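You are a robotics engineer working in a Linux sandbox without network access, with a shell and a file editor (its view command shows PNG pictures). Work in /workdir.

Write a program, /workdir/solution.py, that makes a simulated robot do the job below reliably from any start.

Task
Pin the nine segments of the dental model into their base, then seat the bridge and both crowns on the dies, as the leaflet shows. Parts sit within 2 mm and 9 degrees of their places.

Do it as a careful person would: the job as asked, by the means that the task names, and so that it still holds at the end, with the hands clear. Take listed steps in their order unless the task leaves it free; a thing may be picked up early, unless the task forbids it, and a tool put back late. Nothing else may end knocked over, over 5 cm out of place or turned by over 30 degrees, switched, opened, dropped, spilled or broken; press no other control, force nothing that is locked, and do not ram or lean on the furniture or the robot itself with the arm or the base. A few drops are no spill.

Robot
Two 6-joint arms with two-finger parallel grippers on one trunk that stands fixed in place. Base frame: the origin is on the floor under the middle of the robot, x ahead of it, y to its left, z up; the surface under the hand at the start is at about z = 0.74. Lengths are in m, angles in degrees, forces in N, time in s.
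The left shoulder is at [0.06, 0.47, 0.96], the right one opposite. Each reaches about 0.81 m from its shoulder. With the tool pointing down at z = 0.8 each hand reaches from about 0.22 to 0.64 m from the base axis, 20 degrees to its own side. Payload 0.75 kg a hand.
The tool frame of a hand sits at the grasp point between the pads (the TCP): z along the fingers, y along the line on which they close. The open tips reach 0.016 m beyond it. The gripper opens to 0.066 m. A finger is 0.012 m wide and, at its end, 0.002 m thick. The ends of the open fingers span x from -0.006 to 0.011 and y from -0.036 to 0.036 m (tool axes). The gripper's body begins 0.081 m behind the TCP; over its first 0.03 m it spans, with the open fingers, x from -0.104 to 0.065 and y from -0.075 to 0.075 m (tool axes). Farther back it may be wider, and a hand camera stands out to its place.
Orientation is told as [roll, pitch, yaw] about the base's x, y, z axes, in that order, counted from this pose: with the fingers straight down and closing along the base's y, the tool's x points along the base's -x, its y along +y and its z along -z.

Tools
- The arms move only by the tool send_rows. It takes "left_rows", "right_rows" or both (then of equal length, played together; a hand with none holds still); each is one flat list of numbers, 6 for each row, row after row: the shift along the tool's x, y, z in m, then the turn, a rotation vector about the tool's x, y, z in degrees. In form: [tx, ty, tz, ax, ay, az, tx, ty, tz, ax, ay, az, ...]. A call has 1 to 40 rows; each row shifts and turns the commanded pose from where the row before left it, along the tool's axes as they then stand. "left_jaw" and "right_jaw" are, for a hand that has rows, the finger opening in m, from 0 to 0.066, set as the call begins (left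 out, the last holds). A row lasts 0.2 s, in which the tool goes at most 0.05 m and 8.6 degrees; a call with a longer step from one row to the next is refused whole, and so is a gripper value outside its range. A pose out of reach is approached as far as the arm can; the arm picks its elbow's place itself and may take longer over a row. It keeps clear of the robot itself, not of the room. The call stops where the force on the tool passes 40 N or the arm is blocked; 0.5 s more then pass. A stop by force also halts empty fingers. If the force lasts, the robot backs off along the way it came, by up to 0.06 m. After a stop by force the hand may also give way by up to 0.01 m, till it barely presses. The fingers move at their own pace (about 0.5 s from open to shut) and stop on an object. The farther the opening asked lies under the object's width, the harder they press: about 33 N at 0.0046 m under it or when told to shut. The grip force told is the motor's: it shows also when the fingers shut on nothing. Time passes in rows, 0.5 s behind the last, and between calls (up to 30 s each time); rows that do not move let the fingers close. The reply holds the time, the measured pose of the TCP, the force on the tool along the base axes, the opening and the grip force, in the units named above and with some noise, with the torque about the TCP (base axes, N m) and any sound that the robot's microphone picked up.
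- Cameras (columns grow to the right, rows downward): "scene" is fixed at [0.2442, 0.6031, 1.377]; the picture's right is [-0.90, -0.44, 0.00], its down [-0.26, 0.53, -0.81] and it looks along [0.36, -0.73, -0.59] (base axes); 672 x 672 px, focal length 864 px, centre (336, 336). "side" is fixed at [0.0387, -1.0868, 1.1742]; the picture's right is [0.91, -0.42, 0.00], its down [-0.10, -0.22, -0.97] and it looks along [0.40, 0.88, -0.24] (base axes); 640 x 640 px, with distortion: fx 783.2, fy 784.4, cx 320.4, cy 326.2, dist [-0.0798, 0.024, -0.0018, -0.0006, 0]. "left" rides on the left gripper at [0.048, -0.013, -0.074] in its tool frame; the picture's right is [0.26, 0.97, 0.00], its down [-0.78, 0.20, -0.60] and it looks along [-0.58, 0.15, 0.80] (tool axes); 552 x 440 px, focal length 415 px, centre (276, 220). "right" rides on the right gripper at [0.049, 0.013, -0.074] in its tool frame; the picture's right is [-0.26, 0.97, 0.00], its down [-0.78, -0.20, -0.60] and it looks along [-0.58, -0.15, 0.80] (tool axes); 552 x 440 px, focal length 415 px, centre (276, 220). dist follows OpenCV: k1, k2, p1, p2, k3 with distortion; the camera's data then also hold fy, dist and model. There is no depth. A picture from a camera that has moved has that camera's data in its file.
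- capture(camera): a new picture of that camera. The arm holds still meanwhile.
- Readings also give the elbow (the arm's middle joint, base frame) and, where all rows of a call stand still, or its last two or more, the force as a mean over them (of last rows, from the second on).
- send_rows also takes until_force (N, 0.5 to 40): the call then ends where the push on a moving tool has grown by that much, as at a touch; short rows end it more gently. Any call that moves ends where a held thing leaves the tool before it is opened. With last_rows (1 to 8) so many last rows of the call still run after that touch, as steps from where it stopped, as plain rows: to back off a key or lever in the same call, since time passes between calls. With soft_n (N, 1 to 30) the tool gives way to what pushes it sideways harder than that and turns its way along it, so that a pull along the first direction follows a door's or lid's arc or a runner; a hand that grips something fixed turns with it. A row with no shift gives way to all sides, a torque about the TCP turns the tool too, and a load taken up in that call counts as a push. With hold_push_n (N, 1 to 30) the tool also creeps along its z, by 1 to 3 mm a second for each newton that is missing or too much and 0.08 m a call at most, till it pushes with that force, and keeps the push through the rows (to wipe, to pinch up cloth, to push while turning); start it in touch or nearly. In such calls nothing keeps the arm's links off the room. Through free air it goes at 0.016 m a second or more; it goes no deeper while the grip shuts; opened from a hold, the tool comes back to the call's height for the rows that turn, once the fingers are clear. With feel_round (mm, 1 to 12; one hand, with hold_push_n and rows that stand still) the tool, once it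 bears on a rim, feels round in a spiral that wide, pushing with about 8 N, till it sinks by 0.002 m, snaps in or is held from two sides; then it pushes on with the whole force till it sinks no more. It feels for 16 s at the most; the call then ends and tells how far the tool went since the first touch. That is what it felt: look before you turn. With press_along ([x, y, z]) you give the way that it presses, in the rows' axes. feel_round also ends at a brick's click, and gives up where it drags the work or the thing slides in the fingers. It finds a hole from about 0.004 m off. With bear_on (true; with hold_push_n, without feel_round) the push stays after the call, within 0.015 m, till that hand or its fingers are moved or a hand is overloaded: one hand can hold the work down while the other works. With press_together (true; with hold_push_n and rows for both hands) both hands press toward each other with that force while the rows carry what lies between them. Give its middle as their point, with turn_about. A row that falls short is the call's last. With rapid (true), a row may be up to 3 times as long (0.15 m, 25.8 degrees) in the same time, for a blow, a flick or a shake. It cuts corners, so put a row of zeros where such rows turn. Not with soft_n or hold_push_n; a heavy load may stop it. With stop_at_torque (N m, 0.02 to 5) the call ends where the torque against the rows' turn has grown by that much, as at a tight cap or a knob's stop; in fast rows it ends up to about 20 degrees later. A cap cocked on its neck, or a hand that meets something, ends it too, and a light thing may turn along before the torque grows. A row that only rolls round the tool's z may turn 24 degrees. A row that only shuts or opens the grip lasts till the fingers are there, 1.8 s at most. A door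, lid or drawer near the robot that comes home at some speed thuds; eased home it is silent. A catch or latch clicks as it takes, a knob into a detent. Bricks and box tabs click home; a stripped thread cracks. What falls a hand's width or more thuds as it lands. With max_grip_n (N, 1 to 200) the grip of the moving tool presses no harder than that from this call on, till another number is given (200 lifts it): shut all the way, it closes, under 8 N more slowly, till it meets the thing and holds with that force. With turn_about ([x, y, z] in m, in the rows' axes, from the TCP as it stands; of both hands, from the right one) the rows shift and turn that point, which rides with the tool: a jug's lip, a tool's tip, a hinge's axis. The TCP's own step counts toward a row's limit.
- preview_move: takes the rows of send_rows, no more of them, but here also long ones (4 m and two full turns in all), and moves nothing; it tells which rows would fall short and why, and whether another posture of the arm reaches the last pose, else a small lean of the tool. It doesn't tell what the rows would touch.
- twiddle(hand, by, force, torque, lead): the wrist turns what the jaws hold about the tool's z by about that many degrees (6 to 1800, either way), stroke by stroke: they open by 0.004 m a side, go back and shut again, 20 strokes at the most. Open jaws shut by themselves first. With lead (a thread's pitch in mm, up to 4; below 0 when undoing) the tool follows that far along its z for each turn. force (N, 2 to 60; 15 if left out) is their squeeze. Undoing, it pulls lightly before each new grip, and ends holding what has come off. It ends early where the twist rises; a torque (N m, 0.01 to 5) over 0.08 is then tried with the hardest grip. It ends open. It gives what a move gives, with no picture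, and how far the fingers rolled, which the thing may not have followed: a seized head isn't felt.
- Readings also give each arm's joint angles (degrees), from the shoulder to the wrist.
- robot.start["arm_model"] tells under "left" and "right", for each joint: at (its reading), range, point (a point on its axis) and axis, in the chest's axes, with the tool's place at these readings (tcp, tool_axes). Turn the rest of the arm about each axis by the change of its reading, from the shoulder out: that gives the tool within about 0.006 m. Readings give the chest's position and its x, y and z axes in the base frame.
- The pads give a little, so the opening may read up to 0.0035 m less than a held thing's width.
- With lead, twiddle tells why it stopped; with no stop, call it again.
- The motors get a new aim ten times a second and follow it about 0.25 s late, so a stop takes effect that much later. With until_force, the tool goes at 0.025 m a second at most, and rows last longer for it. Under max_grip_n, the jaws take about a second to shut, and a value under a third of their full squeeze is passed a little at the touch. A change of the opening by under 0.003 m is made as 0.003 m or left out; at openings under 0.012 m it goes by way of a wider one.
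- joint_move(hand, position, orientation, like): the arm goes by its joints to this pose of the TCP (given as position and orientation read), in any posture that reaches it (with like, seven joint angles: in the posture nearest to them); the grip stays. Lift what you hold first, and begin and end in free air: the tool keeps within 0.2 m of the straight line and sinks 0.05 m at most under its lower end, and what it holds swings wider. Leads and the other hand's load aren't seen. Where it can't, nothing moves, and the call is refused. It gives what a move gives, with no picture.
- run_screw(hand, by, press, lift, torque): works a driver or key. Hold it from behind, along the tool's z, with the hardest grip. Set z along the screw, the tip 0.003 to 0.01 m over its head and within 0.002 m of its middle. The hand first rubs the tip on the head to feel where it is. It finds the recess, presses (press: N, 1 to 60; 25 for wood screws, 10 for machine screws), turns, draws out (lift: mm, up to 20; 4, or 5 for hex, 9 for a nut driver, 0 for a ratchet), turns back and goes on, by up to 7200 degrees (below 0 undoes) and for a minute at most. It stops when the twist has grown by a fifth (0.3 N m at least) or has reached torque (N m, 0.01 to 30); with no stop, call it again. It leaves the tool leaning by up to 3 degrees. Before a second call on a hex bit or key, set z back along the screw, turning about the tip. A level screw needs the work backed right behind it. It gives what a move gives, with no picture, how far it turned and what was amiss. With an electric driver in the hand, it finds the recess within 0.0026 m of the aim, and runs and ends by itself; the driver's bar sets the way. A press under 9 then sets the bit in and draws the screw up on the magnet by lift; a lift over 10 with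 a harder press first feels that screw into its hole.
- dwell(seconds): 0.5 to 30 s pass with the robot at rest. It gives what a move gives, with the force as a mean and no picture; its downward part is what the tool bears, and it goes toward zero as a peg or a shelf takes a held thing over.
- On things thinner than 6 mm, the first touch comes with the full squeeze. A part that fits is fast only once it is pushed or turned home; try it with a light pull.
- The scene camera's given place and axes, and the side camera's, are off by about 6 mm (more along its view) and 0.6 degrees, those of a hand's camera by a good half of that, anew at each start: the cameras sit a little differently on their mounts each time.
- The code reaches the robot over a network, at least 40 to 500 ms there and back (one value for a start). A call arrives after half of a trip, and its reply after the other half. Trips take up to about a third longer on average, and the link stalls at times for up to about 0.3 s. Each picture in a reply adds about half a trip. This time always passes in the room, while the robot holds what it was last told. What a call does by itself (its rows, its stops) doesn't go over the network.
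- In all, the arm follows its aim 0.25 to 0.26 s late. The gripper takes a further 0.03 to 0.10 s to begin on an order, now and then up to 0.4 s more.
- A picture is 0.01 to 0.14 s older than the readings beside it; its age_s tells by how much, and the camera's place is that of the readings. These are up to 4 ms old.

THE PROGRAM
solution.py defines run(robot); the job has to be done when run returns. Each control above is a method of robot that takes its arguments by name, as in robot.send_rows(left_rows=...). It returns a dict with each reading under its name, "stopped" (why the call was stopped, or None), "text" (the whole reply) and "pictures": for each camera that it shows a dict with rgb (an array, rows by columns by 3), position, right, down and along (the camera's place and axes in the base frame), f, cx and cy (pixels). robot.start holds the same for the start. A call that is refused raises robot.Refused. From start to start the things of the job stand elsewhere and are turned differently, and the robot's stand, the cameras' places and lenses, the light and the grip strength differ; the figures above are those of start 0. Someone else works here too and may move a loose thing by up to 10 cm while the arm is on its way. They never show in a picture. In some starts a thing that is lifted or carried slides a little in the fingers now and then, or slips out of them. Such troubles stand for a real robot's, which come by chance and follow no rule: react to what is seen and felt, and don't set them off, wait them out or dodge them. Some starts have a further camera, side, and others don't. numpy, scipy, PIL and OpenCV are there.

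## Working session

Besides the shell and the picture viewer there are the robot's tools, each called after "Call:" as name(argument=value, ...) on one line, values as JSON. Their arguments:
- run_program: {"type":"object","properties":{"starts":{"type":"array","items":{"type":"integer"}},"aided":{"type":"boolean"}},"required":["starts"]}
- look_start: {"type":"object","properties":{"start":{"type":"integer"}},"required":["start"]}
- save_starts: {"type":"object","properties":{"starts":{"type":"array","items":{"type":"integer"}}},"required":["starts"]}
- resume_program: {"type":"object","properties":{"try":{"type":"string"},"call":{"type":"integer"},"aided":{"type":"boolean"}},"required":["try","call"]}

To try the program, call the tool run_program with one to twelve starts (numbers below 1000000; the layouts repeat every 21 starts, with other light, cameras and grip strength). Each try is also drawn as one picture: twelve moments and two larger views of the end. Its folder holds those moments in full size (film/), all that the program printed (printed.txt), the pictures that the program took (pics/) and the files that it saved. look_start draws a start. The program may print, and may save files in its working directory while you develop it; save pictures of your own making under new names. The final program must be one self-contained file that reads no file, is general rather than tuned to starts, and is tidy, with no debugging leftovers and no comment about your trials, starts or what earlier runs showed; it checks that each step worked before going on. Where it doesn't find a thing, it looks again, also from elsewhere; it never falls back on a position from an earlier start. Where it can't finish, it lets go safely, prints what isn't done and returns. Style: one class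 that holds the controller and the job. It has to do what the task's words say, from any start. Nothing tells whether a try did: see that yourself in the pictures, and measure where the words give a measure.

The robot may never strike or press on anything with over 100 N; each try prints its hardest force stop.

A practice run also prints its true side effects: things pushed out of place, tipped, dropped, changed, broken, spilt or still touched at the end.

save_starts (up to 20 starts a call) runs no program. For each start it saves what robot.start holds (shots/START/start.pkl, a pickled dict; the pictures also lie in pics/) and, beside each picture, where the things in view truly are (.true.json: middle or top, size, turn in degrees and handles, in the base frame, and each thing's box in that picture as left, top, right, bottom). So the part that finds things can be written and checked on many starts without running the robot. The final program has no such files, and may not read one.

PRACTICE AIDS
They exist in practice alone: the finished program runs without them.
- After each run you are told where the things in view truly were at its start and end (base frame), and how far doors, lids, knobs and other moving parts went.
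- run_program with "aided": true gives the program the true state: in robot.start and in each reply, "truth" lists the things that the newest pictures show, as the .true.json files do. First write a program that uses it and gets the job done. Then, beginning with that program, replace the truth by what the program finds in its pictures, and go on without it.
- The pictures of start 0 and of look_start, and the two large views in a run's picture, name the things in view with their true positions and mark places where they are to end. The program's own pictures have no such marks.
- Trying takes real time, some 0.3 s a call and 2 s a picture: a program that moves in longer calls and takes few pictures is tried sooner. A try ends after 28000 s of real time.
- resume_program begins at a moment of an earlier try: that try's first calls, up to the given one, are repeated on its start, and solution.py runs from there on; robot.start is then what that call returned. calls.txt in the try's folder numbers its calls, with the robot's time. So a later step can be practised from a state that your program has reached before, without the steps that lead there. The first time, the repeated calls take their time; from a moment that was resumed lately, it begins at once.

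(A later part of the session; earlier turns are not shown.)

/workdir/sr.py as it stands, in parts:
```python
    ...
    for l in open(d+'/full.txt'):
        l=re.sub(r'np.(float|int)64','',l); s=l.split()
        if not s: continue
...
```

Call:
run_program(starts=[122,123,125,126], aided=true)

```text
start 122: the program ran to its end; ended at 1411 s after 869 calls; force stops 0; side effects: none; picture: runs/060_start122/film.png
truly, at the start (base frame, m): front teeth segment middle [0.534, 0.167, 0.768], turned -95.0 degrees; canine segment middle [0.526, 0.12, 0.768], turned -95.0 degrees; premolar segment middle [0.478, -0.121, 0.768], turned -93.0 degrees; blue die middle [0.473, -0.23, 0.767], turned -93.0 degrees; green die middle [0.523, 0.086, 0.767], turned -95.0 degrees; purple die middle [0.476, -0.156, 0.767], turned -93.0 degrees; bare ridge segment middle [0.471, -0.264, 0.763], turned -93.0 degrees; red die middle [0.535, 0.215, 0.767], turned -95.0 degrees; back molar segment middle [0.475, -0.192, 0.767], turned -93.0 degrees; gold crown middle [0.604, -0.188, 0.75], turned -112.0 degrees; white crown middle [0.571, -0.272, 0.75], turned -112.0 degrees; silver bridge middle [0.588, -0.23, 0.75], turned -22.0 degrees; die stand middle [0.529, 0.151, 0.751], turned -95.0 degrees; die stand middle [0.475, -0.192, 0.751], turned -93.0 degrees; mixing tile middle [0.588, -0.23, 0.743], turned -112.0 degrees
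truly, at the end (base frame, m): front teeth segment middle [0.533, 0.167, 0.768], turned -95.0 degrees; canine segment middle [0.526, 0.12, 0.768], turned -95.0 degrees; premolar segment middle [0.478, -0.121, 0.768], turned -92.0 degrees; blue die middle [0.546, -0.005, 0.789], turned -168.0 degrees; green die middle [0.558, -0.003, 0.789], turned -176.0 degrees; purple die middle [0.53, -0.05, 0.789], turned -27.0 degrees; bare ridge segment middle [0.471, -0.264, 0.763], turned -92.0 degrees; red die middle [0.546, -0.056, 0.789], turned -12.0 degrees; back molar segment middle [0.475, -0.193, 0.767], turned -92.0 degrees; gold crown middle [0.546, -0.005, 0.803], turned -170.0 degrees; white crown middle [0.557, -0.003, 0.803], turned -170.0 degrees; silver bridge middle [0.538, -0.053, 0.803], turned -20.0 degrees; die stand middle [0.529, 0.151, 0.751], turned -95.0 degrees; leaflet middle [0.767, -0.089, 0.873], turned -91.0 degrees; die stand middle [0.475, -0.192, 0.751], turned -92.0 degrees; mixing tile middle [0.588, -0.23, 0.743], turned -112.0 degrees
done 7 cpu 412

start 123: the program ran to its end; ended at 1712 s after 1132 calls; force stops 0; side effects: none; picture: runs/060_start123/film.png
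truly, at the start (base frame, m): front teeth segment middle [0.502, 0.168, 0.768], turned -108.0 degrees; canine segment middle [0.484, 0.125, 0.768], turned -108.0 degrees; premolar segment middle [0.409, -0.156, 0.768], turned -61.0 degrees; blue die middle [0.462, -0.252, 0.767], turned -61.0 degrees; green die middle [0.474, 0.092, 0.767], turned -108.0 degrees; purple die middle [0.426, -0.187, 0.767], turned -61.0 degrees; bare ridge segment middle [0.478, -0.281, 0.763], turned -61.0 degrees; red die middle [0.514, 0.216, 0.767], turned -108.0 degrees; back molar segment middle [0.444, -0.219, 0.767], turned -61.0 degrees; gold crown middle [0.623, -0.175, 0.75], turned -106.0 degrees; white crown middle [0.598, -0.262, 0.75], turned -106.0 degrees; silver bridge middle [0.611, -0.219, 0.75], turned -16.0 degrees; die stand middle [0.444, -0.219, 0.751], turned -61.0 degrees; die stand middle [0.494, 0.154, 0.751], turned -108.0 degrees; mixing tile middle [0.611, -0.219, 0.743], turned -106.0 degrees
truly, at the end (base frame, m): front teeth segment middle [0.502, 0.168, 0.768], turned -108.0 degrees; canine segment middle [0.484, 0.125, 0.768], turned -108.0 degrees; premolar segment middle [0.409, -0.156, 0.768], turned -61.0 degrees; blue die middle [0.546, -0.004, 0.789], turned -168.0 degrees; green die middle [0.558, -0.002, 0.789], turned -176.0 degrees; purple die middle [0.53, -0.05, 0.789], turned -27.0 degrees; bare ridge segment middle [0.478, -0.281, 0.763], turned -61.0 degrees; red die middle [0.546, -0.056, 0.789], turned -13.0 degrees; back molar segment middle [0.444, -0.219, 0.767], turned -61.0 degrees; gold crown middle [0.546, -0.004, 0.803], turned 179.0 degrees; white crown middle [0.569, -0.29, 0.744], turned -107.0 degrees; silver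 bridge middle [0.539, -0.053, 0.803], turned -19.0 degrees; die stand middle [0.444, -0.219, 0.751], turned -61.0 degrees; die stand middle [0.494, 0.154, 0.751], turned -108.0 degrees; mixing tile middle [0.611, -0.219, 0.743], turned -106.0 degrees
done 6 cpu 730

start 125: the program ran to its end; ended at 1220 s after 869 calls; force stops 0; side effects: none; picture: runs/060_start125/film.png
truly, at the start (base frame, m): front teeth segment middle [0.513, 0.165, 0.768], turned -53.0 degrees; canine segment middle [0.538, 0.125, 0.768], turned -53.0 degrees; premolar segment middle [0.427, -0.087, 0.768], turned -101.0 degrees; blue die middle [0.406, -0.194, 0.767], turned -101.0 degrees; green die middle [0.558, 0.098, 0.767], turned -53.0 degrees; purple die middle [0.42, -0.121, 0.767], turned -101.0 degrees; bare ridge segment middle [0.4, -0.227, 0.763], turned -101.0 degrees; red die middle [0.481, 0.202, 0.767], turned -53.0 degrees; back molar segment middle [0.414, -0.157, 0.767], turned -101.0 degrees; gold crown middle [0.567, -0.154, 0.75], turned -114.0 degrees; white crown middle [0.531, -0.237, 0.75], turned -114.0 degrees; silver bridge middle [0.55, -0.196, 0.75], turned -24.0 degrees; die stand middle [0.414, -0.157, 0.751], turned -101.0 degrees; die stand middle [0.52, 0.15, 0.751], turned -53.0 degrees; mixing tile middle [0.549, -0.195, 0.743], turned -114.0 degrees
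truly, at the end (base frame, m): front teeth segment middle [0.517, 0.187, 0.768], turned -73.0 degrees; canine segment middle [0.528, 0.141, 0.768], turned -73.0 degrees; premolar segment middle [0.427, -0.087, 0.768], turned -101.0 degrees; blue die middle [0.546, -0.005, 0.789], turned -167.0 degrees; green die middle [0.558, -0.003, 0.789], turned -176.0 degrees; purple die middle [0.53, -0.05, 0.789], turned -27.0 degrees; bare ridge segment middle [0.4, -0.227, 0.763], turned -101.0 degrees; red die middle [0.546, -0.056, 0.789], turned -12.0 degrees; back molar segment middle [0.414, -0.157, 0.767], turned -101.0 degrees; gold crown middle [0.546, -0.005, 0.803], turned -167.0 degrees; white crown middle [0.557, -0.003, 0.803], turned -174.0 degrees; silver bridge middle [0.539, -0.053, 0.803], turned -19.0 degrees; die stand middle [0.519, 0.17, 0.751], turned -73.0 degrees; leaflet middle [0.772, 0.022, 0.873], turned -97.0 degrees; mixing tile middle [0.549, -0.195, 0.743], turned -114.0 degrees; die stand middle [0.414, -0.157, 0.751], turned -101.0 degrees
done 7 cpu 347

start 126: the program ran to its end; ended at 1189 s after 821 calls; force stops 0; side effects: none; picture: runs/060_start126/film.png
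truly, at the start (base frame, m): front teeth segment middle [0.59, 0.202, 0.768], turned -57.0 degrees; canine segment middle [0.613, 0.162, 0.768], turned -57.0 degrees; premolar segment middle [0.5, -0.177, 0.768], turned -85.0 degrees; blue die middle [0.51, -0.286, 0.767], turned -85.0 degrees; green die middle [0.632, 0.133, 0.767], turned -57.0 degrees; purple die middle [0.503, -0.212, 0.767], turned -85.0 degrees; bare ridge segment middle [0.513, -0.319, 0.763], turned -85.0 degrees; red die middle [0.561, 0.242, 0.767], turned -57.0 degrees; back molar segment middle [0.507, -0.248, 0.767], turned -85.0 degrees; gold crown middle [0.598, -0.21, 0.75], turned -87.0 degrees; white crown middle [0.603, -0.3, 0.75], turned -87.0 degrees; silver bridge middle [0.601, -0.255, 0.75], turned 3.0 degrees; die stand middle [0.507, -0.248, 0.751], turned -85.0 degrees; mixing tile middle [0.6, -0.255, 0.743], turned -87.0 degrees
truly, at the end (base frame, m): front teeth segment middle [0.574, 0.223, 0.768], turned -76.0 degrees; canine segment middle [0.582, 0.177, 0.768], turned -77.0 degrees; premolar segment middle [0.5, -0.177, 0.768], turned -85.0 degrees; blue die middle [0.546, -0.004, 0.789], turned -169.0 degrees; green die middle [0.558, -0.003, 0.789], turned -176.0 degrees; purple die middle [0.53, -0.05, 0.789], turned -27.0 degrees; bare ridge segment middle [0.513, -0.319, 0.763], turned -85.0 degrees; red die middle [0.546, -0.056, 0.789], turned -12.0 degrees; back molar segment middle [0.507, -0.248, 0.767], turned -85.0 degrees; gold crown middle [0.546, -0.004, 0.803], turned -169.0 degrees; white crown middle [0.557, -0.003, 0.803], turned -173.0 degrees; silver bridge middle [0.538, -0.053, 0.803], turned -19.0 degrees; die stand middle [0.575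, 0.207, 0.751], turned -77.0 degrees; die stand middle [0.507, -0.248, 0.751], turned -85.0 degrees; leaflet middle [0.827, 0.007, 0.873], turned -89.0 degrees; mixing tile middle [0.6, -0.255, 0.743], turned -87.0 degrees
done 7 cpu 296
```

```bash
cd /workdir; python sr.py 060 | grep "^06\|DROP" | sed 's/## //g; s/(array(\([^)]*\))/\1/g' | cut -c1-420; grep -h "tried" runs/060*/full.txt | grep -E " [0-9]{3} [0-9]+s" | sed -E 's/np.(float|int)64//g; s/([0-9]\.[0-9][0-9])[0-9]+/\1/g; s/[()]//g; s/None, //g; s/ +/ /g' | cut -c1-130 | head -20
```

```text
060_start122
 silver@352  DROP(543,-313,744) |r3 r- t35 g w9.4/10.0 e-1 rel1.8 S[-0.1 0.1 -0.2|-0 0 -0] <end silver bridge 526 [538., -53., 803.], -20.0)>
 gold@526  DROP(587,-238,750) |r2 r- t40 g g g g w9.2/10.1 e-3 rel2.5 S[0.2 -0.1 -0.2|0 0 0] <end gold crown 708 [546., -5., 803.], -170.0)>
 white@708  DROP(527,-342,744) |r2 r- t41 g w9.2/10.1 e-2 rel1.2 S[0.3 -0.1 -0.2|-0 1 -0] <end white crown 869 [557., -3., 803.], -170.0)>
060_start123
 silver@355  DROP(601,-235,750) |r2 r- t27 g w9.3/10.1 e0 e-2 rel1.0 S[-0.1 0.0 -0.3|-0 1 -0] <end silver bridge 503 [539., -53., 803.], -19.0)>
 gold@503  DROP(583,-131,744) |r2 r- t35 g w9.3/10.1 e0 e-2 rel1.4 S[0.6 -0.1 -0.0|0 1 0] <end gold crown 650 [546., -4., 803.], 179.0)>
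 white@650  DROP(569,-290,744) SEAR@741 odd0.04 odd0.04 odd0.04 odd0.04 odd0.02 <the white crown is nowhere to be seen.> SEAR@876 odd0.05 odd0.04 odd0.04 odd0.03 odd0.02 <the white crown is nowhere to be seen.> SEAR@1022 odd0.04 odd0.04 odd0.04 odd0.04 odd0.03 <moved 1121 leaflet [802., 70., 873.], -81.0) -> [807. 69. 873.] -81.0> <leaflet 4 at 1121 left> <the white crown is nowhere to be seen.> <FAILED the white cro
060_start125
 silver@434  DROP(556,-181,750) |r2 r- t30 g g w9.3/10.0 e-2 rel0.8 S[-0.1 0.3 -0.1|0 0 0] <end silver bridge 577 [539., -53., 803.], -19.0)>
 gold@577  DROP(553,-145,750) |r2 r- t35 g w9.3/10.1 e-5 rel0.3 S[-0.4 0.1 0.1|-0 -0 0] <end gold crown 722 [547., -5., 803.], -166.0)>
 white@722  DROP(513,-332,744) |r2 r- t34 g g w9.3/10.1 e-3 rel1.6 S[0.2 0.1 -0.2|0 -0 -0] <end white crown 869 [557., -3., 803.], -174.0)>
060_start126
 silver@377  DROP(609,-268,750) |r2 r- t28 g w9.2/10.1 e-3 rel2.2 S[-0.3 -0.0 0.1|-0 0 -0] <end silver bridge 504 [538., -53., 803.], -19.0)>
 gold@504  DROP(592,-223,750) |r3 r- t40 g g w9.4/10.1 e-3 rel0.5 S[-0.1 0.2 -0.1|0 -0 0] <end gold crown 665 [546., -5., 803.], -166.0)>
 white@665  DROP(592,-270,750) |r4 r- t46 g w9.4/10.1 e-4 rel0.4 S[0.5 0.1 0.1|-0 1 -0] <end white crown 821 [557., -3., 803.], -173.0)>
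 tried c445 258 53s [3.5, 2.9, -0.6, -8.2] [ 698. -177. 744.] true array[ 543., -313., 744.], -22.0
 tried c455 258 54s [22.7, 22.3, 21.1, 20.3] [ 551. -305. 744.] true array[ 543., -313., 744.], -22.0
 tried c607 258 51s [16.2, 16.1, 16.1, 16.0] [ 590. -228. 750.] true array[ 587., -238., 750.], -113.0
 tried c788 258 46s [3.9, 0.0, -1.5, -3.3] [ 687. -209. 744.] true array[ 527., -342., 744.], -111.0
 tried c798 258 42s [17.6, 17.6, 17.6, 17.6] [ 534. -334. 744.] true array[ 527., -342., 744.], -111.0
 tried c426 261 55s [18.7, 18.2, 18.2, 17.4] [ 602. -241. 750.] true array[ 601., -235., 750.], -15.0
 tried c572 261 45s [17.6, 16.9, 16.7, 16.7] [ 583. -139. 744.] true array[ 583., -131., 744.], -121.0
 tried c720 259 45s [7.6, 7.6, 7.6, 7.6] [ 566. -294. 744.] true array[ 569., -290., 744.], -107.0
 tried c733 259 48s [12.2, 12.2, 12.0, 12.0] [ 571. -295. 744.] true array[ 569., -290., 744.], -107.0
 tried c865 259 51s [7.3, 7.3, 7.3, 7.3] [ 566. -296. 744.] true array[ 569., -290., 744.], -107.0
 tried c872 259 54s [14.6, 14.4, 14.4, 14.3] [ 570. -295. 744.] true array[ 569., -290., 744.], -107.0
 tried c1002 259 42s [10.1, 9.9, 9.9, 9.9] [ 567. -293. 750.] true array[ 569., -290., 744.], -107.0
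 tried c1015 259 44s [10.3, 10.3, 10.3, 10.2] [ 568. -295. 744.] true array[ 569., -290., 744.], -107.0
 tried c503 261 53s [28.4, 27.1, 27.0, 26.5] [ 554. -183. 750.] true array[ 556., -181., 750.], -14.0
 tried c656 256 51s [12.3, 11.0, 10.6, 10.5] [ 551. -143. 750.] true array[ 553., -145., 750.], -114.0
 tried c791 260 46s [-0.5, -1.0, -2.6, -3.1] [ 531. -162. 750.] true array[ 513., -332., 744.], -114.0
 tried c798 260 48s [14.2, 14.2, 14.2, 14.1] [ 511. -332. 744.] true array[ 513., -332., 744.], -114.0
 tried c440 258 57s [17.6, 17.5, 17.4, 14.8] [ 610. -269. 750.] true array[ 609., -268., 750.], 3.0
 tried c581 258 50s [12.3, 11.6, 11.3, 10.9] [ 590. -224. 750.] true array[ 592., -223., 750.], -86.0
 tried c741 258 45s [17.1, 17.1, 17.1, 17.1] [ 588. -274. 750.] true array[ 592., -270., 750.], -87.0
```

```bash
cd /workdir
awk '/^== white/{p=1} p' runs/060_start123/full.txt | grep "tried\|odd\|leaflet\|  o[0-9]* c[0-9]*. white" | sed -E 's/np.(float|int)64//g; s/([0-9]\.[0-9][0-9])[0-9]+/\1/g; s/[()]//g; s/ +/ /g; s/true.*//' | cut -c1-110 | sed -n '1,16p;$p'; awk '/^== white/{p=1} p' runs/060_start123/full.txt | grep -B4 -A1 "leaflet 4" | cut -c1-120
```

```text
 o181 c678r white FAIL 0.26/55 [0. 0. 0.] [0. 0. 0.] 0.2s
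 o182 c678r white FAIL 0.24/54 [0. 0. 0.] [0. 0. 0.] 0.2s
 o183 c678r white 0.42/49 [0.3 0.6 0. ] [ 0.2 -0.9 0.1] 0.2s
 tried c720 259 45s [None, 7.6, None, 7.6, None, 7.6, None, 7.6] [ 566. -294. 744.] 
 tried c724 45 12s [None, 10.0, None, 9.9, None, 9.9, None, 9.9] [ 569. -296. 744.] 
 tried c729 6 1s [None, -4.5, None, -4.7, 17, -14.8, 17, -14.9] [ 568. -296. 744.] 
 tried c733 259 48s [None, 12.2, None, 12.2, None, 12.0, None, 12.0] [ 571. -295. 744.] 
 tried c736 45 11s [None, 2.4, None, 2.3, None, 2.3, None, 2.3] [ 569. -296. 744.] 
 tried c741 6 1s [None, -6.9, None, -7.1, 17, -10.3, 17, -14.9] [ 568. -296. 744.] 
 odd [ 566. -292. 745.] 0.04
 tried c819 45 12s [None, 7.9, None, 7.7, None, 7.7, None, 7.7] [ 569. -296. 744.] 
 tried c824 6 1s [None, -6.9, None, -6.9, 17, -8.8, 17, -16.3] [ 568. -295. 744.] 
 odd [532. 244. 745.] 0.04
 tried c828 45 11s [17, -8.7, 17, -10.3, None, -11.0, None, -11.1] [533. 236. 745.] 
 odd [ 488. -318. 745.] 0.03
 tried c833 45 10s [1, -14.6, 17, -14.9, 1, -15.1, 17, -15.6] [ 470. -312. 744.] 
 tried c1123 6 1s [17, -2.0, 17, -3.3, 1, -4.7, None, -5.8] [736. 127. 745.] 
   tried c1111 45 10s [(None, np.float64(-6.8)), (None, np.float64(-6.9)), (None, np.float64(-7.1)), (None, np.float64(-
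   odd [724. 132. 745.] 0.029599428
   tried c1116 45 12s [(np.int64(17), np.float64(8.4)), (None, np.float64(7.9)), (None, np.float64(7.7)), (None, np.floa
  ## moved 1121 leaflet (array([802.,  70., 873.]), -81.0) -> [807.  69. 873.] -81.0 0
  ## leaflet 4 at 1121 left
   tried c1123 6 1s [(np.int64(17), np.float64(-2.0)), (np.int64(17), np.float64(-3.3)), (np.int64(1), np.float64(-4.7))
```

```bash
cd /workdir && wc -l job.py && ls
```

```text
1881 job.py
__pycache__
an1.py
an10.py
an11.py
an12.py
an13.py
an14.py
an15.py
an16.py
an17.py
an18.py
an19.py
an2.py
an3.py
an4.py
an5.py
an6.py
an7.py
an8.py
an9.py
core.py
cr.py
cr2.py
crop.py
d1.py
dev.py
dv.py
ed.py
edge.py
f.sh
fitb.py
fitbase.py
fitbase2.py
fitc.py
fiterr.py
fitfinger.py
fitp.py
fitparts.py
fitring.py
fitt.py
job.py
kin.py
lg.sh
lib.py
model0.py
pics
plot.py
reach.py
reach2.py
rect.py
refit.py
rp.py
runs
seats.py
sheet.py
shots
sm.py
solution.py
sr.py
start0
t.py
t1.py
t10.py
t11.py
t12.py
t13.py
t14.py
t15.py
t16.py
t2.py
t3.py
t4.py
t5.py
t6.py
t7.py
t8.py
t9.py
tfind.py
tfing.py
tmp
top.py
tplan.py
v.py
v2.py
vis0.py
wrap.py
```

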